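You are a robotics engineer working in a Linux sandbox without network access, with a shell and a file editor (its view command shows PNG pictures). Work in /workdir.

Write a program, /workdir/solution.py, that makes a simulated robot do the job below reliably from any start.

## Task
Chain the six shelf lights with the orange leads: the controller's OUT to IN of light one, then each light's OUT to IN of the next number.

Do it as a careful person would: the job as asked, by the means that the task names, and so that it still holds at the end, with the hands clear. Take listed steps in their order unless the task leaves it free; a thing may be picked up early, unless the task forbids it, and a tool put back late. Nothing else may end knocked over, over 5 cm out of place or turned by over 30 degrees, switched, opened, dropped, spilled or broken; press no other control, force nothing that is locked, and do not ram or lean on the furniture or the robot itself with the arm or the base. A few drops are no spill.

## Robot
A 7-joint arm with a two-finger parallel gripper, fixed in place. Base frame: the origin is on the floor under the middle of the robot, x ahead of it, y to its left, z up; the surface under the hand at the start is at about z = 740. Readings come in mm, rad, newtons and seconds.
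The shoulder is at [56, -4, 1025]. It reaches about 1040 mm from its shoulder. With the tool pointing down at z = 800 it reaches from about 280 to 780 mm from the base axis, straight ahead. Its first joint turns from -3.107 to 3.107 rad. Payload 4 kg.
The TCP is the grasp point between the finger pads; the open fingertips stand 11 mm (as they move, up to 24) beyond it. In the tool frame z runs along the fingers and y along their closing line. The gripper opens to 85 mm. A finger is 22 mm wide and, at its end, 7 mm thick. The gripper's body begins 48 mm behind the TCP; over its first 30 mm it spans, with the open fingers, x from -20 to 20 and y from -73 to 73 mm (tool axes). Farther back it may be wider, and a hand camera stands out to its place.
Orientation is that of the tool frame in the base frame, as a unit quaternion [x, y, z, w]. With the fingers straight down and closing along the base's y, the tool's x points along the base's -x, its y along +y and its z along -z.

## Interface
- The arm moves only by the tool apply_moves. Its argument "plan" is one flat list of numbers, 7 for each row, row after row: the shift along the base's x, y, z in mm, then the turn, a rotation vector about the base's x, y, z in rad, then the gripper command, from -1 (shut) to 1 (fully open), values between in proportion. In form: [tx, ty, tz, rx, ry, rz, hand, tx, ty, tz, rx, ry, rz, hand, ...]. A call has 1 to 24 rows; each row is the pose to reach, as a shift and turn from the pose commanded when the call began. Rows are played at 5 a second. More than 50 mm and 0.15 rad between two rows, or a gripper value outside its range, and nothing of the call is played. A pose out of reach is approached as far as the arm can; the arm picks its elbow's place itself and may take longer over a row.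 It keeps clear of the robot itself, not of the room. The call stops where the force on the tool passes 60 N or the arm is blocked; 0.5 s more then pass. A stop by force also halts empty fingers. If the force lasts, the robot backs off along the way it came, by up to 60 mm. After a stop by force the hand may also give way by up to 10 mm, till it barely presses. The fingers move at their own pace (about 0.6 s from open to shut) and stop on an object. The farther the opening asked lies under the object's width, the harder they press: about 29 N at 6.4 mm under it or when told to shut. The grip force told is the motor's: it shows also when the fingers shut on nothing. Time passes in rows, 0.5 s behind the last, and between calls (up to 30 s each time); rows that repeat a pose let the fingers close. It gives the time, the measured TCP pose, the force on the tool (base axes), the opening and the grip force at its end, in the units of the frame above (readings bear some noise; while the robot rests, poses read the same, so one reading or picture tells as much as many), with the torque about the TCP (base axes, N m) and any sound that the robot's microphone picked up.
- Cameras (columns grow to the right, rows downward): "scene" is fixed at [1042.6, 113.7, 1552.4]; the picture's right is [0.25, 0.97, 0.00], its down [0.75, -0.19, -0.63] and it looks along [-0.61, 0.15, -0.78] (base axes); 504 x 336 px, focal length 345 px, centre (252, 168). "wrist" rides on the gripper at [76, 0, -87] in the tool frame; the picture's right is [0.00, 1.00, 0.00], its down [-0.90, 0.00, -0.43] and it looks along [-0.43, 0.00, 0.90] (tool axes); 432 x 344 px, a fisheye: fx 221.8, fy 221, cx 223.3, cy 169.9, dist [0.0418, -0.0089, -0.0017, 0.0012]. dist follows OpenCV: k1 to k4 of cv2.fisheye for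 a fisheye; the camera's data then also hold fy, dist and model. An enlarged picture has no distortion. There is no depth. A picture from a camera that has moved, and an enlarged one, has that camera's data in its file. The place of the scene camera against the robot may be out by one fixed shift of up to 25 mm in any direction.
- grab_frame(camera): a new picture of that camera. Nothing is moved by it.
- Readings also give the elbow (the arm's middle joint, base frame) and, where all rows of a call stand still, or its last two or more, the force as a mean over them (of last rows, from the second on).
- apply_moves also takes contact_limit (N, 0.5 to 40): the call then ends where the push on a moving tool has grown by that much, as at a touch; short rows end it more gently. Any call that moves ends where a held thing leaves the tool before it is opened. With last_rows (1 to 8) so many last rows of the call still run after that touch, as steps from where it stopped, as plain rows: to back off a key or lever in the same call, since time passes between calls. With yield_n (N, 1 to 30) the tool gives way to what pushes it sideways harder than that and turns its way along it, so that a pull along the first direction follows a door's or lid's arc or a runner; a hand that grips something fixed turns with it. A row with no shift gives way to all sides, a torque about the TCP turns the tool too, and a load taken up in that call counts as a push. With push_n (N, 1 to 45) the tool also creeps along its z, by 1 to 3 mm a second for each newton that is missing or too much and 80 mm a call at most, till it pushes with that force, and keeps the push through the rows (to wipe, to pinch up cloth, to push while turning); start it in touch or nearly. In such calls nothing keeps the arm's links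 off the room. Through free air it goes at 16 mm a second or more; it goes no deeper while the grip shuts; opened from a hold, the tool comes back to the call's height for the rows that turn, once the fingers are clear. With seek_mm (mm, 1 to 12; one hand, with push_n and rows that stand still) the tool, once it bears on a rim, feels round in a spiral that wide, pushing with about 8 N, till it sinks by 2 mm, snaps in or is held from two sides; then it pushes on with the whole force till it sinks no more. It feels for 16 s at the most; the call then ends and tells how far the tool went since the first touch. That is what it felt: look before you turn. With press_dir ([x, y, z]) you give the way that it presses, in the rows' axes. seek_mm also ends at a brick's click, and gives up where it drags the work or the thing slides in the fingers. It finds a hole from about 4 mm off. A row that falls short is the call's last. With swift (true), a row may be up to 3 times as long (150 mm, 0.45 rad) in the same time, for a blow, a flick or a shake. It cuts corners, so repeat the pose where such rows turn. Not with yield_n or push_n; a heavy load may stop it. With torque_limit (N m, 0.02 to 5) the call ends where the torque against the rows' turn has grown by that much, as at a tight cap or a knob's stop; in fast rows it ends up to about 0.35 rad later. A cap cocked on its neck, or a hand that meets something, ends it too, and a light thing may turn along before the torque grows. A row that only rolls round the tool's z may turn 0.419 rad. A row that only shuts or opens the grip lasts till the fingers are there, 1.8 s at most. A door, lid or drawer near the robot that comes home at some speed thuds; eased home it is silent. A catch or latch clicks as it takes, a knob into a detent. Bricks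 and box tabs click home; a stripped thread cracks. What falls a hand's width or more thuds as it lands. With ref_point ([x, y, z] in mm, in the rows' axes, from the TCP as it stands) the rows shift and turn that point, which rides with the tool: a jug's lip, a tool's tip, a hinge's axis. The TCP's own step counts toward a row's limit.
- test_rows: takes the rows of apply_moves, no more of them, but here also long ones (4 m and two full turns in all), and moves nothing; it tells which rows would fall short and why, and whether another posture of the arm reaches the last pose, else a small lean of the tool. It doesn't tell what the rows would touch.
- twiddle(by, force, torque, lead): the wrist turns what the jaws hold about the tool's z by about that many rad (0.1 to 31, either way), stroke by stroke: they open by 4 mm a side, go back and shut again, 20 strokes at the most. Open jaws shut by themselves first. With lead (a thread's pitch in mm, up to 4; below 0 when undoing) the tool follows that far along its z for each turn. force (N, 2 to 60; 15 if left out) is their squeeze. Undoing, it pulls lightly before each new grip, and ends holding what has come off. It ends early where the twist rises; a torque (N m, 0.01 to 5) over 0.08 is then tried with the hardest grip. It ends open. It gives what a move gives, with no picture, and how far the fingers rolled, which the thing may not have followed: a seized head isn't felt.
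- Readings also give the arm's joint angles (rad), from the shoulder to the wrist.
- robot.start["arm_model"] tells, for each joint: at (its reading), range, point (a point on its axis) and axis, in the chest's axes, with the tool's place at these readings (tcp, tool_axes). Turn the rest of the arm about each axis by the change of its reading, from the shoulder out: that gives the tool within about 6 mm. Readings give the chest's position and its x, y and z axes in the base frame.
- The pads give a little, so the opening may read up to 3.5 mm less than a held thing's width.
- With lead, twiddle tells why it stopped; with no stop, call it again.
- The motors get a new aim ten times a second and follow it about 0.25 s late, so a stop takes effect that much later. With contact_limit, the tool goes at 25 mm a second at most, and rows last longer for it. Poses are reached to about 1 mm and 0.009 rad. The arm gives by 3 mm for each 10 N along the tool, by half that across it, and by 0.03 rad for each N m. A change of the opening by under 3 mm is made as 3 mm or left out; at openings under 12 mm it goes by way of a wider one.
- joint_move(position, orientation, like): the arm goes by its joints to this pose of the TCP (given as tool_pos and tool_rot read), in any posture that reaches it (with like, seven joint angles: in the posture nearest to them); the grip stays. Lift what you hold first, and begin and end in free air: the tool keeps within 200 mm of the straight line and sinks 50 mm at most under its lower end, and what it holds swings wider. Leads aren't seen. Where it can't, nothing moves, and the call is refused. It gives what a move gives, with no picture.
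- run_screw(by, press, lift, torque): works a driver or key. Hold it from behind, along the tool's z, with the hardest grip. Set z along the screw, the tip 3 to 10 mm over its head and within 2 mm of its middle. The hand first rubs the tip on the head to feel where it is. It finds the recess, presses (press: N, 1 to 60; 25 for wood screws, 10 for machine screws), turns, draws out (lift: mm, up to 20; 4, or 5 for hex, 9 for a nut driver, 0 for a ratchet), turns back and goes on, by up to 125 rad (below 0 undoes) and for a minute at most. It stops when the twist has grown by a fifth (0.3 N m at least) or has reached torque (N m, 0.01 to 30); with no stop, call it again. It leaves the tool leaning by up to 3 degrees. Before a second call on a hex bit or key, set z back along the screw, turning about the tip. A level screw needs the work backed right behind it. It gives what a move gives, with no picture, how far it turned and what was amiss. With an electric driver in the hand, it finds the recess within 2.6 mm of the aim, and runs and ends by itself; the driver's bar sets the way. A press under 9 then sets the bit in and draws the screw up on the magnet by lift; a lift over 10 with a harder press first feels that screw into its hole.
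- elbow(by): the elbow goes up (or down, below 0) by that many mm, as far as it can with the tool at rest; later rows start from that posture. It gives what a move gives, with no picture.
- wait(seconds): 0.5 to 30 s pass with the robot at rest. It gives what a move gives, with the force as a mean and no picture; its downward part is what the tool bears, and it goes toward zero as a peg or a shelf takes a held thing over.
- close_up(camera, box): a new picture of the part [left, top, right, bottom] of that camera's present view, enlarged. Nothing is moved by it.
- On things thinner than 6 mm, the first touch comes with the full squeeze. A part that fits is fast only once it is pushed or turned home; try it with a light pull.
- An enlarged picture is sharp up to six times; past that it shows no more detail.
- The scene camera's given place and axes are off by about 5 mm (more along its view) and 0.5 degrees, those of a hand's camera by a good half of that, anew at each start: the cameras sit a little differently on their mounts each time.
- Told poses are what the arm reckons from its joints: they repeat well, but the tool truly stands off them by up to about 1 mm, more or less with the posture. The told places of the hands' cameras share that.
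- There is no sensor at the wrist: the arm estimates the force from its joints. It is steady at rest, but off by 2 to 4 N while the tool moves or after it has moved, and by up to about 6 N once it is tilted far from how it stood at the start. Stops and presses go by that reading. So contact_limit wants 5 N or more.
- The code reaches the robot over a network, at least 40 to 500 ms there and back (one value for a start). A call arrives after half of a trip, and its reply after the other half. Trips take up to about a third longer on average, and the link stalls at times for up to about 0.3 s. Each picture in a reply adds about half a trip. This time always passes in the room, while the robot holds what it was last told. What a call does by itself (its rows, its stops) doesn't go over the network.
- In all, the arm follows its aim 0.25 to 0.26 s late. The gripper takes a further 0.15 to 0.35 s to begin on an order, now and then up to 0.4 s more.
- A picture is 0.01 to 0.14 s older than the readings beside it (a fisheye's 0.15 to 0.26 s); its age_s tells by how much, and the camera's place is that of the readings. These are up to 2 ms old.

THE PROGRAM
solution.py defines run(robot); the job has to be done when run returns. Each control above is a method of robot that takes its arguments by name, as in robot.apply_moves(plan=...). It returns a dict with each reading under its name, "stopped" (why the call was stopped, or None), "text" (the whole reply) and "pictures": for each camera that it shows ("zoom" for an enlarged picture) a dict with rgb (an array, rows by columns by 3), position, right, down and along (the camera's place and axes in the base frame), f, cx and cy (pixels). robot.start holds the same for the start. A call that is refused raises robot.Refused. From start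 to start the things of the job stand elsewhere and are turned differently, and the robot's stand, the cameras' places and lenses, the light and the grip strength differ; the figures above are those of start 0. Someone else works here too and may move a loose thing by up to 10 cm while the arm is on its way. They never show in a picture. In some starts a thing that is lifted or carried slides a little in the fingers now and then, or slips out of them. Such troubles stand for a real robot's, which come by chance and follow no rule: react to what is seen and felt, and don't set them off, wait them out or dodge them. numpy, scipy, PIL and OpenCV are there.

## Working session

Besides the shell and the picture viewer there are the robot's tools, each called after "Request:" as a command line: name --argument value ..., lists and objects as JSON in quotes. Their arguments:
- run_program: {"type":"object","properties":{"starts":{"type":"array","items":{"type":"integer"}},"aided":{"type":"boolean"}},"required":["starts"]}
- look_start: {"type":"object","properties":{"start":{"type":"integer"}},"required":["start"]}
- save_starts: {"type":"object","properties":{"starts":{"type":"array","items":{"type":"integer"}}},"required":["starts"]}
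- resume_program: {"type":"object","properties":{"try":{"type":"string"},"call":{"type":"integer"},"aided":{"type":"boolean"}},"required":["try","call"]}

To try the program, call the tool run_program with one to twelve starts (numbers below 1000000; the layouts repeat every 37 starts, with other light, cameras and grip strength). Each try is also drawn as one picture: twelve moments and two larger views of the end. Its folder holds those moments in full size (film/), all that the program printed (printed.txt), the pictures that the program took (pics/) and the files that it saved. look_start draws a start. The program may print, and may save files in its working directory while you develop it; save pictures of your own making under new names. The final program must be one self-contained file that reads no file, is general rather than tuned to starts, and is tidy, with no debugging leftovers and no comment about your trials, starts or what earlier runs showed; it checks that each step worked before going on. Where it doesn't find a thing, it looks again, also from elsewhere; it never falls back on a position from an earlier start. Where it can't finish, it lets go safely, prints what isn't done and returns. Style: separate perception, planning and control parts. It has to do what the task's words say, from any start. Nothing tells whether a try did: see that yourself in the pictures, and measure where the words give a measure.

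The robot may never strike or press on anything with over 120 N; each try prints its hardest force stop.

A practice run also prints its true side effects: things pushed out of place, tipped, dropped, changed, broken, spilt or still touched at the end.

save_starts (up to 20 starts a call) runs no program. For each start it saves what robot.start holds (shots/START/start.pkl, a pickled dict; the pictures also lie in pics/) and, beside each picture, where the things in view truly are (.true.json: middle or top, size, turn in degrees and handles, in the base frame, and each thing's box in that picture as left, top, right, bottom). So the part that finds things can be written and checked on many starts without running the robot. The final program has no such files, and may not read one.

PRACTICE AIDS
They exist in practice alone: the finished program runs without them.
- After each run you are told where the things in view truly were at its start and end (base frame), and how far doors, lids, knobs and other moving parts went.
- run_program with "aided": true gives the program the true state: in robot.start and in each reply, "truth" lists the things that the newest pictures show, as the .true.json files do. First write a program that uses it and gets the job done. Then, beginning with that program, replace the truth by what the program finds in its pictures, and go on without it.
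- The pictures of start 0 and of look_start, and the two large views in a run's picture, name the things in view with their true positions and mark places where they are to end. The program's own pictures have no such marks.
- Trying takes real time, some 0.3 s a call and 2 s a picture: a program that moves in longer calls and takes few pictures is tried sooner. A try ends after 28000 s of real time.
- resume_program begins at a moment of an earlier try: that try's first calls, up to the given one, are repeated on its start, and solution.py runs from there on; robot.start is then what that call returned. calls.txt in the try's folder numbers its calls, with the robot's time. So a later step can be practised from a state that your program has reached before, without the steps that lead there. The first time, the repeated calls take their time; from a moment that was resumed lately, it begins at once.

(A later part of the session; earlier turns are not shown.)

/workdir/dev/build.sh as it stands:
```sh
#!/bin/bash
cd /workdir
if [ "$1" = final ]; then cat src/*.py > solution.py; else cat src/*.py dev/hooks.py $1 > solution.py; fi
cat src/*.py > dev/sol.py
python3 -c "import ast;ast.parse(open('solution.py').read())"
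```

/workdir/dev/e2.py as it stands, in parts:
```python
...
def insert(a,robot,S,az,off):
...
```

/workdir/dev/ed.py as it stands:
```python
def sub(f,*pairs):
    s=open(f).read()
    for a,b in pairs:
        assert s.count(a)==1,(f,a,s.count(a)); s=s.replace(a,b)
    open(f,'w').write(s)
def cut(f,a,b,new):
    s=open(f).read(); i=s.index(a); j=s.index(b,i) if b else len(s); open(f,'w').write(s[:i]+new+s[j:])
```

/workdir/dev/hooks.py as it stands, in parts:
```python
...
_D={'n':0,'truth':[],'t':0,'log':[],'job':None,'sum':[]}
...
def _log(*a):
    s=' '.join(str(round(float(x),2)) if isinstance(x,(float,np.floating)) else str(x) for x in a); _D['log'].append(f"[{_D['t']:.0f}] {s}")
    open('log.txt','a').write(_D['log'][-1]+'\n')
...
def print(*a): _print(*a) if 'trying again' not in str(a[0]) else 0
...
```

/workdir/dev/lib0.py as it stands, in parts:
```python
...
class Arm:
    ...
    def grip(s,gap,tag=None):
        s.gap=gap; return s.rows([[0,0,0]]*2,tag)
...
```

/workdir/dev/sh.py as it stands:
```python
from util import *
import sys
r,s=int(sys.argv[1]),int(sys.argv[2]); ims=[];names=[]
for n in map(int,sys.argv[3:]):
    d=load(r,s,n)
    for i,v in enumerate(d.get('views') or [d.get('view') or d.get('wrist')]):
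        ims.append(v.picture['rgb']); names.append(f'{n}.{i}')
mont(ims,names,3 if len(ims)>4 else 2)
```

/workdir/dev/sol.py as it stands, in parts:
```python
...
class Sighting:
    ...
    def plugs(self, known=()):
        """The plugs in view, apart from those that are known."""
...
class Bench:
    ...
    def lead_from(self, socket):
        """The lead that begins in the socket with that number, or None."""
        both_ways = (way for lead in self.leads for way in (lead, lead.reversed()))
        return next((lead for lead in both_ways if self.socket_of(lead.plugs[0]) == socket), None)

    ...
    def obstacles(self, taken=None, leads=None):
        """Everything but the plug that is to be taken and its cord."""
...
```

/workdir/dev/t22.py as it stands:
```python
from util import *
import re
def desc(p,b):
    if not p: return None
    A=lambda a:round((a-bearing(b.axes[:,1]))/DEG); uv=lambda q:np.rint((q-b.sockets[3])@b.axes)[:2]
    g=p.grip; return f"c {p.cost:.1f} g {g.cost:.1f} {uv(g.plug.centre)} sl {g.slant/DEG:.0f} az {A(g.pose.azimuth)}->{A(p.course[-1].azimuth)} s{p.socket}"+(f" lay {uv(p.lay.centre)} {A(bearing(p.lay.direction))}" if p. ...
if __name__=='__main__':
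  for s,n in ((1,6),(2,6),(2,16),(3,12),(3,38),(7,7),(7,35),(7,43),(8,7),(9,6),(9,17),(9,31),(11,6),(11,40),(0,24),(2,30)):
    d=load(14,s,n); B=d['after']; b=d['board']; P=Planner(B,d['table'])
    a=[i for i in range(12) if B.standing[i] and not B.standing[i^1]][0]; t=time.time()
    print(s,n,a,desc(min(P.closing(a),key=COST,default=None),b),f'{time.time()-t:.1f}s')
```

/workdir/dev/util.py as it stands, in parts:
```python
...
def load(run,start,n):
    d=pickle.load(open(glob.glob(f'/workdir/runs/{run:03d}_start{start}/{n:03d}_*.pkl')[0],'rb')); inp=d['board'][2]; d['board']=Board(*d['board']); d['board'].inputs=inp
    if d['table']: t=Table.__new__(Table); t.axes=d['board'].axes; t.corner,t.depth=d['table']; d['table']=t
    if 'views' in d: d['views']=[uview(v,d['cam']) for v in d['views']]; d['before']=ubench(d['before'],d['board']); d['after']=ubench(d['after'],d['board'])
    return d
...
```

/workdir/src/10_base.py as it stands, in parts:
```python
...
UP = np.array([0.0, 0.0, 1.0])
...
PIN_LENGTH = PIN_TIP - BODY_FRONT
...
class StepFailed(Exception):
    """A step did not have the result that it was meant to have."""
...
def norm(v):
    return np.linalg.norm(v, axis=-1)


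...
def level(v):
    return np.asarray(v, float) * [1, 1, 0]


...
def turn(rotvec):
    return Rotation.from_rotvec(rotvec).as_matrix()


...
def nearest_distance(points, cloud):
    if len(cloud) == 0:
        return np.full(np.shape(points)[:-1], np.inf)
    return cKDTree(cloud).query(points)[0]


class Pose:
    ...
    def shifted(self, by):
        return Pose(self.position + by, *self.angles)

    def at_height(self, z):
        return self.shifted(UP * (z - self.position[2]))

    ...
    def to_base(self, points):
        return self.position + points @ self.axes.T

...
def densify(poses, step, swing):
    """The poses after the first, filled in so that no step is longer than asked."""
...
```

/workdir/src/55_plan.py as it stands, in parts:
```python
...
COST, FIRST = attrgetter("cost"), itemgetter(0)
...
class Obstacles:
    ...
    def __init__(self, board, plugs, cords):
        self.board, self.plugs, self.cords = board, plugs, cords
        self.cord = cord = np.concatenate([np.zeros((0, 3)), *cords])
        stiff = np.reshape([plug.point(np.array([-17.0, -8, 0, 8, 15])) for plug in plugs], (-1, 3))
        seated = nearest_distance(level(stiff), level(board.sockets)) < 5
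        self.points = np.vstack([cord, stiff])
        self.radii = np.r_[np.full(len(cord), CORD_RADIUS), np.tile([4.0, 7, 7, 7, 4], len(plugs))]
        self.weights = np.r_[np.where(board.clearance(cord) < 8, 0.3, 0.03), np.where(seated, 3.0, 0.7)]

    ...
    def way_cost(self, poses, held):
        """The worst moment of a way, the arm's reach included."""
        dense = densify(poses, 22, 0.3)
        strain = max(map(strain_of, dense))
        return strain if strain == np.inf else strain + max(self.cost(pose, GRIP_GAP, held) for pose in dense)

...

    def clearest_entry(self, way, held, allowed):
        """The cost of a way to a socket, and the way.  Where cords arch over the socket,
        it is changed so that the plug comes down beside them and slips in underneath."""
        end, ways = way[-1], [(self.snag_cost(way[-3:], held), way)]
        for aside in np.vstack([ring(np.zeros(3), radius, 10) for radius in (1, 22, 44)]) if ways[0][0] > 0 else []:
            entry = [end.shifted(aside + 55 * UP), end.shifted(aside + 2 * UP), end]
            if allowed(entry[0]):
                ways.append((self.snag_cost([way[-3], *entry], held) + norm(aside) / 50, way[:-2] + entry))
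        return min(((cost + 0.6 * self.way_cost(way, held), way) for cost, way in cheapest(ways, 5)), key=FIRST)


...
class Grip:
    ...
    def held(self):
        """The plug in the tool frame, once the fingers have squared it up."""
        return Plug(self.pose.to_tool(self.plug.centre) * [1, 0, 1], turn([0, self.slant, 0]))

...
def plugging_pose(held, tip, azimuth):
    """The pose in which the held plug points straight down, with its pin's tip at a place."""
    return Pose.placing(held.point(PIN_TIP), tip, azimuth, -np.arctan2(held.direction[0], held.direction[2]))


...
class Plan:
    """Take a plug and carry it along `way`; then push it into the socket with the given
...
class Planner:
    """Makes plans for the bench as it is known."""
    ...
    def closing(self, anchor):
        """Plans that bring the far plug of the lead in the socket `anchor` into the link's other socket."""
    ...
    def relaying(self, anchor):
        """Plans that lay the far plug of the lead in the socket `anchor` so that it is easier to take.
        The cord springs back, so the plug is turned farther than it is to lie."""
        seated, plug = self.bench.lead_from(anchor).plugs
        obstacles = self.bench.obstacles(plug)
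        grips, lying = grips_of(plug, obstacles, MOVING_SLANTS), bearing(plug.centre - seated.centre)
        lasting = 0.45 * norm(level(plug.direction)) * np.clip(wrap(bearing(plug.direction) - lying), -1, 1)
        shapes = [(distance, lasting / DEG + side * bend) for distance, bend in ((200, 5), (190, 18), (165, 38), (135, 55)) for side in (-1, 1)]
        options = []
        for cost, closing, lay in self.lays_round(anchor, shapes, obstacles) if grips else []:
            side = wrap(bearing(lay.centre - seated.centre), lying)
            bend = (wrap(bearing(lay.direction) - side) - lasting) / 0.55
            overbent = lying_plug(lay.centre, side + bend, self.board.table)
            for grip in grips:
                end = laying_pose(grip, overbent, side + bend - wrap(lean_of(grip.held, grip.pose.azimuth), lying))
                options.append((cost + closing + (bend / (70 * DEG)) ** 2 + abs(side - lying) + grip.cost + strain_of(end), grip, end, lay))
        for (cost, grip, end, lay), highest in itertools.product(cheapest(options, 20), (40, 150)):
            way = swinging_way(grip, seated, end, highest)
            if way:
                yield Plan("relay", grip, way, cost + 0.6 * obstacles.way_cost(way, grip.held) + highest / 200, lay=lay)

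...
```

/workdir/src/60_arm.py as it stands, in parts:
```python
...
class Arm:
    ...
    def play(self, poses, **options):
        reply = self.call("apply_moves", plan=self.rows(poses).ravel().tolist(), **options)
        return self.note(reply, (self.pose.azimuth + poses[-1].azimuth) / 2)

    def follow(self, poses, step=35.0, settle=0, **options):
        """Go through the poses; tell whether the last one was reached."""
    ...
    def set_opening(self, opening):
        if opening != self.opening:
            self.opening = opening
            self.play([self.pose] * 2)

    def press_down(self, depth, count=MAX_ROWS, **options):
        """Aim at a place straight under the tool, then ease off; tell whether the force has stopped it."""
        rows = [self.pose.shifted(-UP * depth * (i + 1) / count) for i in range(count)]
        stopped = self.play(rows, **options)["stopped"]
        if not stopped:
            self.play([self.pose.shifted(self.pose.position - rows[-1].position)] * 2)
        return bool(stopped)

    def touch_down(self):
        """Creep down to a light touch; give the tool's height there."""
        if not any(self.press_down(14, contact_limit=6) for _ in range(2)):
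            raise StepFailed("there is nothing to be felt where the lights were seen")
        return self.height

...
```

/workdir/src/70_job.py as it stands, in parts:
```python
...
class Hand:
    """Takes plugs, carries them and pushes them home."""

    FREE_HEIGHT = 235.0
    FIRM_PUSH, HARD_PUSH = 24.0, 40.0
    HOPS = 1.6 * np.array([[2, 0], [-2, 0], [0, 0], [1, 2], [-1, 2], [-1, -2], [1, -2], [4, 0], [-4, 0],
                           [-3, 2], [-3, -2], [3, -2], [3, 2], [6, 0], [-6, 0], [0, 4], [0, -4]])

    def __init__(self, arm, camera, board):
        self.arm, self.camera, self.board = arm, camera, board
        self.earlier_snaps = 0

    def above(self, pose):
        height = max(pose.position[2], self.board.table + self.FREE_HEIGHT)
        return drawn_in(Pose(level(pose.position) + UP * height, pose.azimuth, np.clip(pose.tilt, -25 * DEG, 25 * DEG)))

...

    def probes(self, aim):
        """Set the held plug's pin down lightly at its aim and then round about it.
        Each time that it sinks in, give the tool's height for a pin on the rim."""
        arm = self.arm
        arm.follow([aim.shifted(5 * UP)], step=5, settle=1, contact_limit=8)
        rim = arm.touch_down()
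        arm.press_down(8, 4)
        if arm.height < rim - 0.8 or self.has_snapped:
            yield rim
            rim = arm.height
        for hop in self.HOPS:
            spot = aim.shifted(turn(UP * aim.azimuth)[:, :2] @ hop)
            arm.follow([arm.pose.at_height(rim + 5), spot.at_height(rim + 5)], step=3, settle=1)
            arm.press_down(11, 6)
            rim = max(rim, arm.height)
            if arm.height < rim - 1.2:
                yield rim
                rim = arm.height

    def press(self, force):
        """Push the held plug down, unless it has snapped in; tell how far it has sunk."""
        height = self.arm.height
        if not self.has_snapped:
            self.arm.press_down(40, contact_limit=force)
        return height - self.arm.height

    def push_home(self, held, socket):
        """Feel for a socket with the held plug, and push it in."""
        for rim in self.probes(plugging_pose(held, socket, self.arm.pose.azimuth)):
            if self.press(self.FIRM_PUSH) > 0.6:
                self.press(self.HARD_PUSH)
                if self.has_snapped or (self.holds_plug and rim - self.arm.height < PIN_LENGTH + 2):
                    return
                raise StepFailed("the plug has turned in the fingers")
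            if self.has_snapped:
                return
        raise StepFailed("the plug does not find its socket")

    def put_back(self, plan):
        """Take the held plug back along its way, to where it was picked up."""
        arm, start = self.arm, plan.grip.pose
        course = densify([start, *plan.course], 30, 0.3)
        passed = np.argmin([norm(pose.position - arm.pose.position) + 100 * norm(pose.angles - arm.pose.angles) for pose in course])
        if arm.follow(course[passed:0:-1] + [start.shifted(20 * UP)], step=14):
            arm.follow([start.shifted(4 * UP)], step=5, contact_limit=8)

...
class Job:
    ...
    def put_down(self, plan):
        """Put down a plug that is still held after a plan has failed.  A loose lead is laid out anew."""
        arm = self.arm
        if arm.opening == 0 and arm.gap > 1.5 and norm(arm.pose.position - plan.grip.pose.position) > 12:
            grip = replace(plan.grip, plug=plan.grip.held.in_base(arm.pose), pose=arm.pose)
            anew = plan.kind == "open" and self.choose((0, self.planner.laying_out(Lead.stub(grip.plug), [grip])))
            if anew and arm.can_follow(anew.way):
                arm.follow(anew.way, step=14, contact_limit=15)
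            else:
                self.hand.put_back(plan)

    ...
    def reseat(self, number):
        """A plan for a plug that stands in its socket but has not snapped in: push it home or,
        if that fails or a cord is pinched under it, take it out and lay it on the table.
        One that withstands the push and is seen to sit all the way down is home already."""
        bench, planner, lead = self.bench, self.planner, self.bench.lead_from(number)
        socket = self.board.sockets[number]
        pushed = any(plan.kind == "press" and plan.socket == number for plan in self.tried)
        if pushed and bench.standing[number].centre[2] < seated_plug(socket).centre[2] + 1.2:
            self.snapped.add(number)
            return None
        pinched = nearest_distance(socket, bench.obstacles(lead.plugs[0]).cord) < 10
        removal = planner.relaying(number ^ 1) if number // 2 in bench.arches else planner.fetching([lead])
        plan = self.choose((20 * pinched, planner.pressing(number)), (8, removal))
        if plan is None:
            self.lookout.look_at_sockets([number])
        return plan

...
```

```bash
cd /workdir && awk '{print}' runs/020_start3711/calls.txt | grep -n '12[234][0-9]\.[0-9]' | grep -v close_up | cut -c1-200 | head -20; ls runs/020_start3711/film; python3 dev/sh.py 20 3711 44 46 >/dev/null
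```

```text
624:624 1221.4 s apply_moves
626:626 1223.3 s apply_moves
627:627 1224.5 s apply_moves
628:628 1226.6 s apply_moves
629:629 1228.0 s apply_moves
630:630 1233.5 s apply_moves
631:631 1236.4 s apply_moves
632:632 1241.8 s apply_moves
633:633 1243.3 s apply_moves
634:634 1244.8 s apply_moves
635:635 1246.4 s apply_moves
636:636 1246.6 s test_rows
637:637 1248.9 s apply_moves
639:639 1249.3 s test_rows
00_0s.png
01_26s.png
02_68s.png
03_144s.png
04_231s.png
05_332s.png
06_422s.png
07_596s.png
08_822s.png
09_1020s.png
10_1192s.png
11_1374s.png
```

View /workdir/v/m.png

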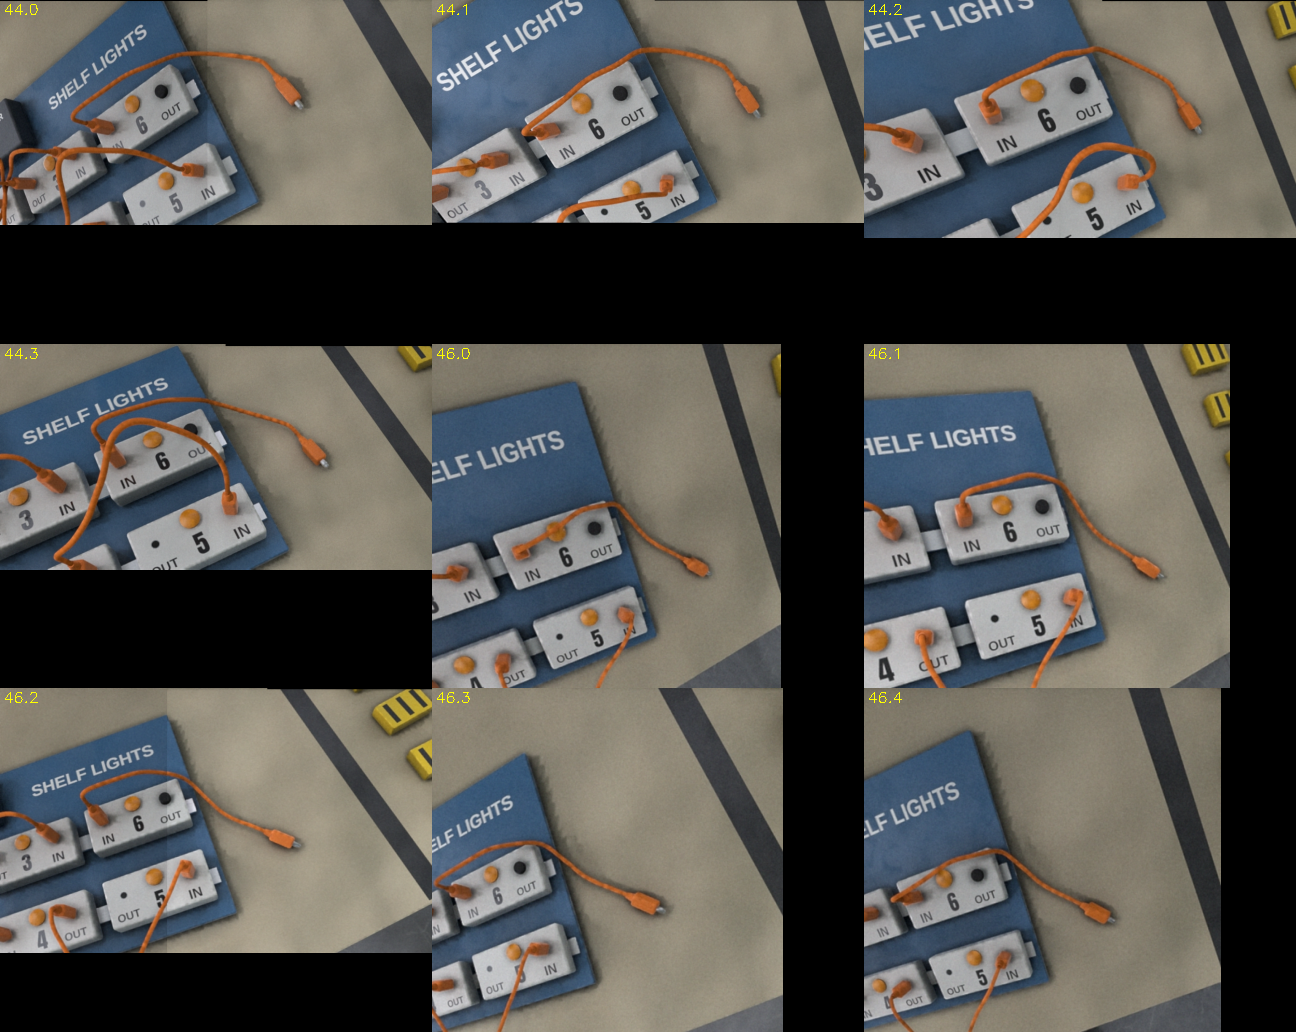

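```bash
cd /workdir && python3 - <<'E'
import sys; sys.path.insert(0,'dev')
from ed import *
sub('src/70_job.py',
("""    HOPS = 1.6 * np.array([[2, 0], [-2, 0], [0, 0], [1, 2], [-1, 2], [-1, -2], [1, -2], [4, 0], [-4, 0],
                           [-3, 2], [-3, -2], [3, -2], [3, 2], [6, 0], [-6, 0], [0, 4], [0, -4]])
""","""    HOPS = 1.6 * np.array([[0, 0], [-2, 0], [2, 0], [1, 2], [-1, 2], [-1, -2], [1, -2], [4, 0], [-4, 0],
                           [-3, 2], [-3, -2], [3, -2], [3, 2], [6, 0], [-6, 0], [0, 4], [0, -4]])
"""),
("""        pinched = nearest_distance(socket, bench.obstacles(lead.plugs[0]).cord) < 10""","""        pinched = nearest_distance(socket, bench.obstacles().cord) < 10"""),
('''        """Put down a plug that is still held after a plan has failed.  A loose lead is laid out anew."""
        arm = self.arm
        if arm.opening == 0 and arm.gap > 1.5 and norm(arm.pose.position - plan.grip.pose.position) > 12:
''','''        """Put down a plug that is still held after a plan has failed, unless it is
        caught in something.  A loose lead is laid out anew."""
        arm = self.arm
        carried = arm.opening == 0 and arm.gap > 1.5 and norm(arm.pose.position - plan.grip.pose.position) > 12
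        if carried and arm.follow([arm.pose.shifted(15 * UP)], step=2, contact_limit=8):
'''),
)
cut('src/70_job.py',"    def probes","    def put_back",'''    def press(self, force):
        """Push the held plug down, unless it has snapped in."""
        if not self.has_snapped:
            self.arm.press_down(40, contact_limit=force)

    def push_home(self, held, socket):
        """Touch the housing beside a socket with the held plug's pin.  Set the pin down lightly
        on the socket, and round about it, till it sinks deeper than that; then push the plug in."""
        arm = self.arm
        aim = plugging_pose(held, socket, arm.pose.azimuth)
        ways = turn(UP * aim.azimuth)[:, :2]
        arm.follow([aim.shifted(ways @ [0, 7] + 5 * UP)], step=4, settle=1, contact_limit=8)
        rim = arm.touch_down()
        for hop in self.HOPS:
            arm.follow([pose.at_height(rim + 4) for pose in (arm.pose, aim.shifted(ways @ hop))], step=3, settle=2)
            arm.press_down(10, 6)
            rim = max(rim, arm.height)
            if rim - arm.height > 1.2:
                self.press(self.FIRM_PUSH)
                self.press(self.HARD_PUSH if rim - arm.height > 4.5 else self.FIRM_PUSH)
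                if self.has_snapped or (self.holds_plug and 3.5 < rim - arm.height):
                    return
        raise StepFailed("the plug does not find its socket")

''')
sub('src/55_plan.py',
("    def clearest_entry(",'''    def winding_cost(self, anchor, poses, held):
        """The risk that the cord from a standing plug to the held one is swept against another standing plug."""
        track = np.array([pose.to_base(held.centre) for pose in densify(poses, 12, 0.3)])
        swept = np.linspace(anchor.centre + 50 * UP, track, 20).reshape(-1, 3)
        posts = self.posts[norm(level(self.posts - anchor.centre)) > 20]
        return 10 * np.any(nearest_distance(level(posts), level(swept[swept[:, 2] < self.board.top + 80])) < 10)

    def clearest_entry('''),
("        self.points = np.vstack([cord, stiff])\n","        self.points, self.posts = np.vstack([cord, stiff]), stiff[seated]\n"),
("""                yield Plan("relay", grip, way, cost + 0.6 * obstacles.way_cost(way, grip.held) + highest / 200, lay=lay)""",
"""                risk = 0.6 * obstacles.way_cost(way, grip.held) + obstacles.winding_cost(seated, way, grip.held)
                yield Plan("relay", grip, way, cost + risk + highest / 200, lay=lay)"""),
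)
E
dev/build.sh
cat > dev/t35.py <<'E'
from t22 import *
import multiprocessing as mp
def one(c):
    r,s,n,kind=c; d=load(r,s,n); B=d['after']; b=d['board']; P=Planner(B,d['table'])
    a=[i for i in range(12) if B.standing[i] and not B.standing[i^1]]
    if not a or not B.lead_from(a[0]): return ''
    a=a[0]; seated,plug=B.lead_from(a).plugs; O=B.obstacles(plug); W=lambda p:p and O.winding_cost(seated,p.way,p.grip.held)
    c=min(P.closing(a),key=COST,default=None); rl=min(P.relaying(a),key=COST,default=None)
    return f"{r}.{s}.{n} {kind} a{a} close {desc(c,b)} w{W(c)} || relay {desc(rl,b)} w{W(rl)}"
C=[]
for f in sorted(glob.glob('runs/0[12]?_start*/log.txt')):
    r,s=int(f[5:8]),int(f.split('start')[1].split('/')[0])
    if r<17: continue
    for l in open(f):
        if ' look ' in l: n=int(l.split()[2])
        m=re.match(r'\[(\d+)\] plan (\w+) ([\d.]+)',l)
        if m and int(m[1])<1300 and (m[2]=='relay' or m[2]=='close' and float(m[3])>9.5): C.append((r,s,n,m[2]))
with mp.Pool(2) as p: print('\n'.join(p.map(one,C)))
E
OMP_NUM_THREADS=1 python3 dev/t35.py | sed 's/  */ /g'
```

```text
17.45.7 relay a0 close None wNone || relay c 3.0 g 0.5 [-119. 34.] sl -90 az -11->-19 sNone lay [-86. -7.] -189 w0
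17.45.9 relay a0 close None wNone || relay c 2.8 g 0.5 [-91. 7.] sl -90 az -4->-19 sNone lay [-86. -7.] -191 w0
17.48.40 close a10 close c 14.4 g 2.9 [ 102. -137.] sl -52 az -20->56 s11 w0 || relay c 9.7 g 0.5 [ 102. -137.] sl -90 az -22->-77 sNone lay [ 127. -136.] 130 w0
18.3703.49 relay a10 close None wNone || relay c 10.9 g 3.2 [291. 155.] sl 90 az 114->-115 sNone lay [452. -55.] -85 w0
18.3707.6 close a1 close c 9.7 g 3.3 [-114. -63.] sl -68 az 0->-48 s0 w0 || relay c 5.5 g 0.8 [-114. -63.] sl 90 az 180->14 sNone lay [-123. 35.] 75 w0
18.3710.30 relay a9 close c 27.7 g 25.1 [ 477. -176.] sl -42 az 30->2 s8 w0 || relay c 18.9 g 15.4 [ 477. -176.] sl -125 az 30->64 sNone lay [ 431. -162.] -135 w0
18.3711.44 relay a11 close c 11.3 g 10.0 [298. 56.] sl -68 az 85->41 s10 w0 || relay c 3.5 g 0.2 [298. 56.] sl 90 az -99->-155 sNone lay [ 313. -103.] -145 w0
20.3701.29 close a7 close c 12.9 g 6.4 [ -0. -156.] sl 50 az 192->-100 s6 w0 || relay c 9.2 g 0.5 [ -0. -156.] sl -90 az 12->104 sNone lay [ 224. -135.] -84 w0
20.3711.44 relay a11 close None wNone || relay c 6.4 g 0.5 [437. 33.] sl -108 az 11->-6 sNone lay [ 210. -104.] -215 w0
20.7407.8 relay a1 close None wNone || relay c 7.7 g 0.5 [-115. -58.] sl -90 az 20->-105 sNone lay [-97. -43.] 132 w0
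20.7408.7 relay a0 close None wNone || relay c 2.9 g 0.5 [-97. 24.] sl -90 az -1->-19 sNone lay [-86. -7.] -188 w0
20.7408.29 close a7 close c 9.7 g 1.6 [ 18. -157.] sl -60 az 7->38 s6 w0 || relay c 6.2 g 0.5 [ 18. -157.] sl -90 az 7->-71 sNone lay [ 13. -150.] -217 w0
20.7409.40 close a10 close c 12.3 g 1.8 [ 108. -144.] sl -60 az -4->68 s11 w0 || relay c 7.3 g 0.5 [ 108. -144.] sl -90 az -4->117 sNone lay [ 382. -111.] -75 w0
```

```bash
cd /workdir && python3 - <<'E'
import sys; sys.path.insert(0,'dev')
from ed import *
sub('src/70_job.py',
("""                if self.has_snapped or (self.holds_plug and 3.5 < rim - arm.height):
                    return
""","""                if not self.has_snapped and (rim - arm.height > PIN_LENGTH + 2 or not self.holds_plug):
                    raise StepFailed("the plug has given way in the fingers")
                if self.has_snapped or rim - arm.height > 3.5:
                    return
"""))
E
cat > dev/x_drop.py <<'E'

# simulated troubles, chosen by a hash of the start readings
_carry=Hand.carry
def _cd(s,way):
    arm=s.arm; _D['cc']=_D.get('cc',0)+1
    rng=_D.setdefault('rng',np.random.default_rng(int(abs(arm.robot.start['pictures']['scene']['position'][0])*1000)))
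    when=_D.setdefault('when',set(rng.choice(np.arange(1,13),2,replace=False).tolist()))
    if _D['cc'] in when:
        dense=densify([arm.pose,*way],14,0.115); k=rng.integers(2,len(dense)-1)
        arm.follow(dense[:k],step=14); _log('DROP',k,len(dense),arm.pose.position); arm.set_opening(20); arm.play([arm.pose]*3); arm.set_opening(0)
        way=dense[k:]
    return _carry(s,way)
Hand.carry=_cd
_D['limit']=2600
E
dev/build.sh dev/x_drop.py
```

```text
(no output)
```

Request:
run_program --starts '[11100,11101,11102,11103,11104,11106,11107,11108,11109,11111]' --aided true

```text
start 11100: the program ran to its end; ended at 1141 s after 612 calls; force stops 0; side effects: none; picture: runs/021_start11100/film.png
truly, at the start (base frame, mm): orange lead middle [291.0, 507.0, 744.0]; orange plug middle [199.0, 395.0, 746.0], turned -39.0 degrees; orange plug middle [383.0, 618.0, 746.0], turned -39.0 degrees; orange lead middle [331.0, 235.0, 744.0]; orange plug middle [424.0, 124.0, 746.0], turned 40.0 degrees; orange plug middle [238.0, 346.0, 746.0], turned 40.0 degrees; orange lead middle [367.0, 261.0, 744.0]; orange plug middle [467.0, 157.0, 746.0], turned 44.0 degrees; orange plug middle [267.0, 366.0, 746.0], turned 44.0 degrees; orange lead middle [397.0, 282.0, 744.0]; orange plug middle [496.0, 176.0, 746.0], turned 43.0 degrees; orange plug middle [298.0, 388.0, 746.0], turned 43.0 degrees; orange lead middle [658.0, 202.0, 744.0]; orange plug middle [553.0, 103.0, 746.0], turned -47.0 degrees; orange plug middle [763.0, 302.0, 746.0], turned -47.0 degrees; orange lead middle [780.0, 233.0, 744.0]
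truly, at the end (base frame, mm): orange lead middle [438.0, 560.0, 862.0]; orange plug middle [395.0, 527.0, 788.0], turned 59.0 degrees; orange plug middle [454.0, 583.0, 788.0], turned -17.0 degrees; orange lead middle [464.0, 405.0, 810.0]; orange plug middle [549.0, 395.0, 788.0], turned 34.0 degrees; orange plug middle [391.0, 412.0, 788.0], turned -98.0 degrees; orange lead middle [389.0, 499.0, 846.0]; orange plug middle [336.0, 459.0, 788.0], turned -87.0 degrees; orange plug middle [450.0, 480.0, 788.0], turned -126.0 degrees; orange lead middle [467.0, 431.0, 849.0]; orange plug middle [435.0, 374.0, 789.0], turned -115.0 degrees; orange plug middle [494.0, 443.0, 788.0], turned -128.0 degrees; orange lead middle [559.0, 298.0, 852.0]; orange plug middle [490.0, 327.0, 788.0], turned -89.0 degrees; orange plug middle [589.0, 242.0, 788.0], turned -174.0 degrees; orange lead middle [580.0, 306.0, 858.0]
real 2193 sim 1130.7 [] ococcocococcoc {'snap': 12, 'thud': 2} ['352:plug slipped out of ', '853:plug slipped out of ']

start 11101: the program ran to its end; ended at 1428 s after 880 calls; force stops 0; side effects: none; picture: runs/021_start11101/film.png
truly, at the start (base frame, mm): orange lead middle [327.0, 523.0, 744.0]; orange plug middle [219.0, 427.0, 746.0], turned -48.0 degrees; orange plug middle [434.0, 620.0, 746.0], turned -48.0 degrees; orange lead middle [410.0, 227.0, 744.0]; orange plug middle [514.0, 127.0, 746.0], turned 46.0 degrees; orange plug middle [307.0, 328.0, 746.0], turned 46.0 degrees; orange lead middle [441.0, 255.0, 744.0]; orange plug middle [549.0, 159.0, 746.0], turned 48.0 degrees; orange plug middle [333.0, 351.0, 746.0], turned 48.0 degrees; orange lead middle [462.0, 297.0, 744.0]; orange plug middle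 [565.0, 195.0, 746.0], turned 45.0 degrees; orange plug middle [360.0, 399.0, 746.0], turned 45.0 degrees; orange lead middle [765.0, 251.0, 744.0]; orange plug middle [658.0, 153.0, 746.0], turned -47.0 degrees; orange plug middle [872.0, 349.0, 746.0], turned -47.0 degrees; orange lead middle [725.0, 185.0, 744.0]
truly, at the end (base frame, mm): orange lead middle [635.0, 279.0, 831.0]; orange plug middle [647.0, 344.0, 788.0], turned -132.0 degrees; orange plug middle [583.0, 280.0, 788.0], turned 34.0 degrees; orange lead middle [474.0, 497.0, 833.0]; orange plug middle [398.0, 464.0, 788.0], turned -50.0 degrees; orange plug middle [513.0, 477.0, 789.0], turned 132.0 degrees; orange lead middle [525.0, 558.0, 833.0]; orange plug middle [525.0, 579.0, 788.0], turned -109.0 degrees; orange plug middle [462.0, 528.0, 788.0], turned -137.0 degrees; orange lead middle [612.0, 298.0, 839.0]; orange plug middle [634.0, 229.0, 788.0], turned -55.0 degrees; orange plug middle [542.0, 321.0, 789.0], turned 64.0 degrees; orange lead middle [524.0, 375.0, 831.0]; orange plug middle [605.0, 385.0, 789.0], turned 28.0 degrees; orange plug middle [450.0, 413.0, 789.0], turned 5.0 degrees; orange lead middle [496.0, 426.0, 831.0]
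real 2860 sim 1417.7 [] oocoococfocococ {'thud': 2, 'snap': 12} ['136:plug slipped out of ', '382:plug slipped out of ']

start 11102: the program ran to its end; ended at 2615 s after 1634 calls; force stops 0; side effects: none; picture: runs/021_start11102/film.png
truly, at the start (base frame, mm): orange lead middle [308.0, 550.0, 744.0]; orange plug middle [203.0, 451.0, 746.0], turned -47.0 degrees; orange plug middle [414.0, 649.0, 746.0], turned -47.0 degrees; orange lead middle [427.0, 231.0, 744.0]; orange plug middle [521.0, 121.0, 746.0], turned 41.0 degrees; orange plug middle [333.0, 342.0, 746.0], turned 41.0 degrees; orange lead middle [361.0, 329.0, 744.0]; orange plug middle [457.0, 221.0, 746.0], turned 42.0 degrees; orange plug middle [264.0, 437.0, 746.0], turned 42.0 degrees; orange lead middle [406.0, 337.0, 744.0]; orange plug middle [503.0, 229.0, 746.0], turned 42.0 degrees; orange plug middle [309.0, 444.0, 746.0], turned 42.0 degrees; orange lead middle [678.0, 232.0, 744.0]; orange plug middle [575.0, 131.0, 746.0], turned -46.0 degrees; orange plug middle [782.0, 333.0, 746.0], turned -46.0 degrees; orange lead middle [784.0, 232.0, 744.0]
truly, at the end (base frame, mm): orange lead middle [252.0, 489.0, 746.0]; orange plug middle [145.0, 397.0, 729.0], turned -46.0 degrees; orange plug middle [371.0, 569.0, 746.0], turned -62.0 degrees; orange lead middle [419.0, 541.0, 835.0]; orange plug middle [478.0, 512.0, 788.0], turned 43.0 degrees; orange plug middle [363.0, 500.0, 788.0], turned 100.0 degrees; orange lead middle [503.0, 435.0, 832.0]; orange plug middle [414.0, 449.0, 788.0], turned -157.0 degrees; orange plug middle [570.0, 420.0, 788.0], turned -147.0 degrees; orange lead middle [489.0, 595.0, 833.0]; orange plug middle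 [489.0, 614.0, 788.0], turned -107.0 degrees; orange plug middle [427.0, 563.0, 788.0], turned -132.0 degrees; orange lead middle [453.0, 453.0, 828.0]; orange plug middle [455.0, 407.0, 788.0], turned -26.0 degrees; orange plug middle [519.0, 471.0, 788.0], turned -39.0 degrees; orange lead middle [581.0, 318.0, 841.0]
^^^^^^^^^^^^^^^^^^^^^^^^^^^^^^
RuntimeError: dev time limit

real 4029 sim 2609.7 [5] oocococofococ {'thud': 2, 'snap': 10} ['153:plug slipped out of ', '847:plug slipped out of ']

start 11103: the program ran to its end; ended at 1881 s after 870 calls; force stops 0; side effects: none; picture: runs/021_start11103/film.png
truly, at the start (base frame, mm): orange lead middle [343.0, 497.0, 744.0]; orange plug middle [238.0, 397.0, 746.0], turned -47.0 degrees; orange plug middle [449.0, 596.0, 746.0], turned -47.0 degrees; orange lead middle [497.0, 154.0, 744.0]; orange plug middle [585.0, 39.0, 746.0], turned 39.0 degrees; orange plug middle [428.0, 280.0, 746.0], turned 22.0 degrees; orange lead middle [441.0, 221.0, 744.0]; orange plug middle [547.0, 122.0, 746.0], turned 45.0 degrees; orange plug middle [340.0, 324.0, 746.0], turned 39.0 degrees; orange lead middle [519.0, 225.0, 744.0]; orange plug middle [623.0, 125.0, 746.0], turned 46.0 degrees; orange plug middle [414.0, 325.0, 746.0], turned 46.0 degrees; orange lead middle [851.0, 202.0, 744.0]; orange plug middle [725.0, 130.0, 746.0], turned -60.0 degrees; orange plug middle [975.0, 277.0, 746.0], turned -58.0 degrees; orange lead middle [772.0, 81.0, 744.0]
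truly, at the end (base frame, mm): orange lead middle [525.0, 549.0, 835.0]; orange plug middle [497.0, 490.0, 789.0], turned -151.0 degrees; orange plug middle [558.0, 543.0, 789.0], turned -153.0 degrees; orange lead middle [545.0, 388.0, 811.0]; orange plug middle [592.0, 401.0, 788.0], turned 133.0 degrees; orange plug middle [530.0, 335.0, 789.0], turned 49.0 degrees; orange lead middle [554.0, 363.0, 816.0]; orange plug middle [644.0, 351.0, 789.0], turned 16.0 degrees; orange plug middle [488.0, 375.0, 788.0], turned -108.0 degrees; orange lead middle [478.0, 462.0, 835.0]; orange plug middle [549.0, 441.0, 788.0], turned 38.0 degrees; orange plug middle [435.0, 425.0, 788.0], turned -106.0 degrees; orange lead middle [644.0, 249.0, 808.0]; orange plug middle [677.0, 196.0, 788.0], turned 11.0 degrees; orange plug middle [582.0, 286.0, 788.0], turned 24.0 degrees; orange lead middle [675.0, 260.0, 855.0]
real 3150 sim 1867.3 [] ocococpofopcocpococ {'snap': 13, 'thud': 1, 'pop': 1} ['753:plug slipped out of ', 'board', '1170:plug slipped out of ', 'board']

start 11104: the program ran to its end; ended at 1395 s after 777 calls; force stops 0; side effects: none; picture: runs/021_start11104/film.png
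truly, at the start (base frame, mm): orange lead middle [318.0, 492.0, 744.0]; orange plug middle [219.0, 387.0, 746.0], turned -43.0 degrees; orange plug middle [418.0, 597.0, 746.0], turned -43.0 degrees; orange lead middle [365.0, 201.0, 744.0]; orange plug middle [463.0, 94.0, 746.0], turned 42.0 degrees; orange plug middle [268.0, 308.0, 746.0], turned 42.0 degrees; orange lead middle [373.0, 259.0, 744.0]; orange plug middle [475.0, 156.0, 746.0], turned 45.0 degrees; orange plug middle [272.0, 362.0, 746.0], turned 45.0 degrees; orange lead middle [427.0, 249.0, 744.0]; orange plug middle [530.0, 147.0, 746.0], turned 45.0 degrees; orange plug middle [325.0, 351.0, 746.0], turned 45.0 degrees; orange lead middle [659.0, 134.0, 744.0]; orange plug middle [557.0, 31.0, 746.0], turned -45.0 degrees; orange plug middle [761.0, 236.0, 746.0], turned -45.0 degrees; orange lead middle [757.0, 163.0, 744.0]
truly, at the end (base frame, mm): orange lead middle [471.0, 523.0, 863.0]; orange plug middle [427.0, 491.0, 788.0], turned 54.0 degrees; orange plug middle [489.0, 544.0, 789.0], turned -23.0 degrees; orange lead middle [481.0, 362.0, 825.0]; orange plug middle [570.0, 349.0, 788.0], turned 20.0 degrees; orange plug middle [415.0, 377.0, 788.0], turned -104.0 degrees; orange lead middle [407.0, 467.0, 840.0]; orange plug middle [363.0, 428.0, 789.0], turned -74.0 degrees; orange plug middle [478.0, 441.0, 788.0], turned -119.0 degrees; orange lead middle [449.0, 385.0, 818.0]; orange plug middle [519.0, 400.0, 788.0], turned 48.0 degrees; orange plug middle [455.0, 336.0, 788.0], turned -110.0 degrees; orange lead middle [580.0, 267.0, 865.0]; orange plug middle [547.0, 245.0, 788.0], turned 123.0 degrees; orange plug middle [611.0, 308.0, 788.0], turned -67.0 degrees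; orange lead middle [584.0, 255.0, 819.0]
real 2703 sim 1384.3 [] ococpocorrcocoococ {'snap': 13, 'thud': 2, 'pop': 1} ['545:plug slipped out of ', '659:plug is not where it', '1022:plug slipped out of ']

start 11106: the program ran to its end; ended at 1407 s after 763 calls; force stops 0; side effects: none; picture: runs/021_start11106/film.png
truly, at the start (base frame, mm): orange lead middle [327.0, 523.0, 744.0]; orange plug middle [214.0, 432.0, 746.0], turned -51.0 degrees; orange plug middle [439.0, 614.0, 746.0], turned -51.0 degrees; orange lead middle [354.0, 302.0, 744.0]; orange plug middle [463.0, 207.0, 746.0], turned 50.0 degrees; orange plug middle [246.0, 399.0, 746.0], turned 48.0 degrees; orange lead middle [425.0, 220.0, 744.0]; orange plug middle [540.0, 131.0, 746.0], turned 55.0 degrees; orange plug middle [315.0, 313.0, 746.0], turned 50.0 degrees; orange lead middle [445.0, 303.0, 744.0]; orange plug middle [546.0, 199.0, 746.0], turned 44.0 degrees; orange plug middle [344.0, 407.0, 746.0], turned 44.0 degrees; orange lead middle [773.0, 291.0, 744.0]; orange plug middle [706.0, 162.0, 746.0], turned -28.0 degrees; orange plug middle [840.0, 419.0, 746.0], turned -28.0 degrees; orange lead middle [728.0, 162.0, 744.0]
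truly, at the end (base frame, mm): orange lead middle [505.0, 568.0, 855.0]; orange plug middle [452.0, 539.0, 788.0], turned 46.0 degrees; orange plug middle [509.0, 596.0, 788.0], turned -4.0 degrees; orange lead middle [447.0, 513.0, 844.0]; orange plug middle [395.0, 469.0, 788.0], turned -77.0 degrees; orange plug middle [508.0, 493.0, 788.0], turned -137.0 degrees; orange lead middle [521.0, 418.0, 807.0]; orange plug middle [608.0, 411.0, 788.0], turned 12.0 degrees; orange plug middle [451.0, 424.0, 788.0], turned -98.0 degrees; orange lead middle [523.0, 447.0, 843.0]; orange plug middle [495.0, 387.0, 788.0], turned -114.0 degrees; orange plug middle [553.0, 457.0, 788.0], turned -141.0 degrees; orange lead middle [606.0, 373.0, 827.0]; orange plug middle [653.0, 374.0, 788.0], turned 14.0 degrees; orange plug middle [596.0, 305.0, 788.0], turned -163.0 degrees; orange lead middle [623.0, 332.0, 811.0]
real 2724 sim 1396.4 [] ocococcoccocfoorc {'snap': 12, 'thud': 1} ['468:plug slipped out of ', '693:plug slipped out of ', "1062:plug's way is blocke", 'board']

start 11107: the program ran to its end; ended at 1428 s after 707 calls; force stops 0; side effects: none; picture: runs/021_start11107/film.png
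truly, at the start (base frame, mm): orange lead middle [282.0, 573.0, 744.0]; orange plug middle [195.0, 458.0, 746.0], turned -37.0 degrees; orange plug middle [370.0, 688.0, 746.0], turned -37.0 degrees; orange lead middle [350.0, 287.0, 744.0]; orange plug middle [444.0, 177.0, 746.0], turned 40.0 degrees; orange plug middle [257.0, 398.0, 746.0], turned 40.0 degrees; orange lead middle [363.0, 335.0, 744.0]; orange plug middle [466.0, 233.0, 746.0], turned 45.0 degrees; orange plug middle [261.0, 438.0, 746.0], turned 45.0 degrees; orange lead middle [392.0, 366.0, 744.0]; orange plug middle [501.0, 271.0, 746.0], turned 49.0 degrees; orange plug middle [284.0, 462.0, 746.0], turned 49.0 degrees; orange lead middle [629.0, 281.0, 745.0]; orange plug middle [515.0, 191.0, 746.0], turned -50.0 degrees; orange plug middle [746.0, 365.0, 748.0], turned -55.0 degrees; orange lead middle [728.0, 358.0, 744.0]
truly, at the end (base frame, mm): orange lead middle [466.0, 651.0, 810.0]; orange plug middle [470.0, 664.0, 788.0], turned -93.0 degrees; orange plug middle [410.0, 611.0, 789.0], turned -142.0 degrees; orange lead middle [447.0, 514.0, 836.0]; orange plug middle [503.0, 521.0, 788.0], turned -4.0 degrees; orange plug middle [440.0, 456.0, 789.0], turned -112.0 degrees; orange lead middle [477.0, 511.0, 824.0]; orange plug middle [554.0, 471.0, 788.0], turned 27.0 degrees; orange plug middle [399.0, 497.0, 788.0], turned -122.0 degrees; orange lead middle [398.0, 575.0, 854.0]; orange plug middle [346.0, 547.0, 788.0], turned -85.0 degrees; orange plug middle [461.0, 561.0, 788.0], turned -132.0 degrees; orange lead middle [564.0, 379.0, 833.0]; orange plug middle [492.0, 407.0, 788.0], turned -106.0 degrees; orange plug middle [586.0, 316.0, 789.0], turned -143.0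 degrees; orange lead middle [583.0, 370.0, 847.0]
real 2792 sim 1417.0 [] foorcocoococococ {'thud': 1, 'snap': 12} ['294:plug slipped out of ', '734:plug slipped out of ']

start 11108: the program ran to its end; ended at 1263 s after 725 calls; force stops 0; side effects: none; picture: runs/021_start11108/film.png
truly, at the start (base frame, mm): orange lead middle [362.0, 486.0, 744.0]; orange plug middle [264.0, 379.0, 746.0], turned -43.0 degrees; orange plug middle [460.0, 592.0, 746.0], turned -43.0 degrees; orange lead middle [492.0, 166.0, 744.0]; orange plug middle [586.0, 56.0, 746.0], turned 40.0 degrees; orange plug middle [399.0, 276.0, 746.0], turned 40.0 degrees; orange lead middle [442.0, 228.0, 744.0]; orange plug middle [548.0, 130.0, 746.0], turned 47.0 degrees; orange plug middle [337.0, 327.0, 746.0], turned 46.0 degrees; orange lead middle [518.0, 214.0, 744.0]; orange plug middle [619.0, 111.0, 746.0], turned 45.0 degrees; orange plug middle [416.0, 317.0, 746.0], turned 45.0 degrees; orange lead middle [779.0, 220.0, 744.0]; orange plug middle [678.0, 117.0, 746.0], turned -44.0 degrees; orange plug middle [880.0, 324.0, 746.0], turned -44.0 degrees; orange lead middle [870.0, 167.0, 744.0]
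truly, at the end (base frame, mm): orange lead middle [523.0, 565.0, 833.0]; orange plug middle [495.0, 504.0, 788.0], turned -151.0 degrees; orange plug middle [555.0, 558.0, 788.0], turned -162.0 degrees; orange lead middle [554.0, 383.0, 839.0]; orange plug middle [489.0, 389.0, 788.0], turned 50.0 degrees; orange plug middle [645.0, 369.0, 788.0], turned -162.0 degrees; orange lead middle [563.0, 385.0, 830.0]; orange plug middle [592.0, 417.0, 788.0], turned -149.0 degrees; orange plug middle [532.0, 350.0, 788.0], turned -125.0 degrees; orange lead middle [488.0, 467.0, 853.0]; orange plug middle [435.0, 437.0, 789.0], turned -163.0 degrees; orange plug middle [549.0, 456.0, 788.0], turned -142.0 degrees; orange lead middle [612.0, 235.0, 842.0]; orange plug middle [682.0, 215.0, 788.0], turned 104.0 degrees; orange plug middle [585.0, 302.0, 789.0], turned -79.0 degrees; orange lead middle [680.0, 266.0, 836.0]
real 2355 sim 1252.1 [] orrcocoocorcocfoc {'snap': 12, 'thud': 1} ['210:plug slipped out of ', '524:plug slipped out of ']

start 11109: the program ran to its end; ended at 2610 s after 1745 calls; force stops 0; side effects: lc lead1 a on the floor; lc lead1 b on the floor; picture: runs/021_start11109/film.png
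truly, at the start (base frame, mm): orange lead middle [350.0, 493.0, 744.0]; orange plug middle [243.0, 395.0, 746.0], turned -48.0 degrees; orange plug middle [457.0, 590.0, 746.0], turned -48.0 degrees; orange lead middle [484.0, 143.0, 744.0]; orange plug middle [592.0, 47.0, 746.0], turned 48.0 degrees; orange plug middle [376.0, 239.0, 746.0], turned 48.0 degrees; orange lead middle [474.0, 213.0, 744.0]; orange plug middle [578.0, 112.0, 746.0], turned 46.0 degrees; orange plug middle [371.0, 314.0, 746.0], turned 46.0 degrees; orange lead middle [495.0, 254.0, 744.0]; orange plug middle [597.0, 152.0, 746.0], turned 45.0 degrees; orange plug middle [393.0, 357.0, 746.0], turned 45.0 degrees; orange lead middle [811.0, 190.0, 744.0]; orange plug middle [692.0, 108.0, 746.0], turned -55.0 degrees; orange plug middle [930.0, 273.0, 746.0], turned -53.0 degrees; orange lead middle [778.0, 130.0, 744.0]
truly, at the end (base frame, mm): orange lead middle [551.0, 356.0, 827.0]; orange plug middle [643.0, 348.0, 789.0], turned 92.0 degrees; orange plug middle [490.0, 383.0, 788.0], turned -130.0 degrees; orange lead middle [505.0, 437.0, 860.0]; orange plug middle [556.0, 444.0, 788.0], turned 37.0 degrees; orange plug middle [441.0, 437.0, 788.0], turned 21.0 degrees; orange lead middle [571.0, 524.0, 829.0]; orange plug middle [572.0, 545.0, 788.0], turned -103.0 degrees; orange plug middle [507.0, 497.0, 788.0], turned -141.0 degrees; orange lead middle [621.0, 232.0, 860.0]; orange plug middle [664.0, 192.0, 789.0], turned 24.0 degrees; orange plug middle [577.0, 287.0, 788.0], turned 35.0 degrees; orange lead middle [582.0, 390.0, 807.0]; orange plug middle [596.0, 400.0, 791.0], turned -71.0 degrees; orange plug middle [529.0, 341.0, 789.0], turned -139.0 degrees
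^^^^^^^^^^^^^^^^^^^^^^^^^^^^^^
RuntimeError: dev time limit

real 3941 sim 2600.7 [5] oococococfococ {'thud': 4, 'snap': 11, 'pop': 1} ['138:plug slipped out of ', '542:plug slipped out of ', 'board', 'board']

start 11111: the program ran to its end; ended at 1553 s after 819 calls; force stops 0; side effects: none; picture: runs/021_start11111/film.png
truly, at the start (base frame, mm): orange lead middle [402.0, 510.0, 744.0]; orange plug middle [317.0, 393.0, 746.0], turned -36.0 degrees; orange plug middle [487.0, 627.0, 746.0], turned -36.0 degrees; orange lead middle [503.0, 211.0, 744.0]; orange plug middle [599.0, 103.0, 746.0], turned 41.0 degrees; orange plug middle [408.0, 320.0, 746.0], turned 41.0 degrees; orange lead middle [505.0, 265.0, 744.0]; orange plug middle [607.0, 162.0, 746.0], turned 45.0 degrees; orange plug middle [402.0, 367.0, 746.0], turned 45.0 degrees; orange lead middle [530.0, 290.0, 744.0]; orange plug middle [633.0, 188.0, 746.0], turned 45.0 degrees; orange plug middle [428.0, 392.0, 746.0], turned 45.0 degrees; orange lead middle [869.0, 226.0, 743.0]; orange plug middle [741.0, 157.0, 746.0], turned -60.0 degrees; orange plug middle [992.0, 301.0, 746.0], turned -54.0 degrees; orange lead middle [764.0, 158.0, 746.0]
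truly, at the end (base frame, mm): orange lead middle [585.0, 556.0, 832.0]; orange plug middle [520.0, 531.0, 788.0], turned 27.0 degrees; orange plug middle [583.0, 583.0, 789.0], turned -13.0 degrees; orange lead middle [586.0, 417.0, 814.0]; orange plug middle [507.0, 417.0, 788.0], turned 136.0 degrees; orange plug middle [662.0, 388.0, 788.0], turned 83.0 degrees; orange lead middle [513.0, 505.0, 846.0]; orange plug middle [456.0, 469.0, 788.0], turned -76.0 degrees; orange plug middle [571.0, 480.0, 788.0], turned -156.0 degrees; orange lead middle [695.0, 286.0, 840.0]; orange plug middle [703.0, 347.0, 789.0], turned -132.0 degrees; orange plug middle [639.0, 283.0, 789.0], turned -35.0 degrees; orange lead middle [622.0, 268.0, 826.0]; orange plug middle [690.0, 232.0, 788.0], turned 15.0 degrees; orange plug middle [598.0, 325.0, 788.0], turned 25.0 degrees; orange lead middle [604.0, 421.0, 815.0]
real 2921 sim 1542.4 [] focoococfococfoprc {'thud': 2, 'snap': 12} ['170:plug slipped out of ', '407:plug slipped out of ']
```

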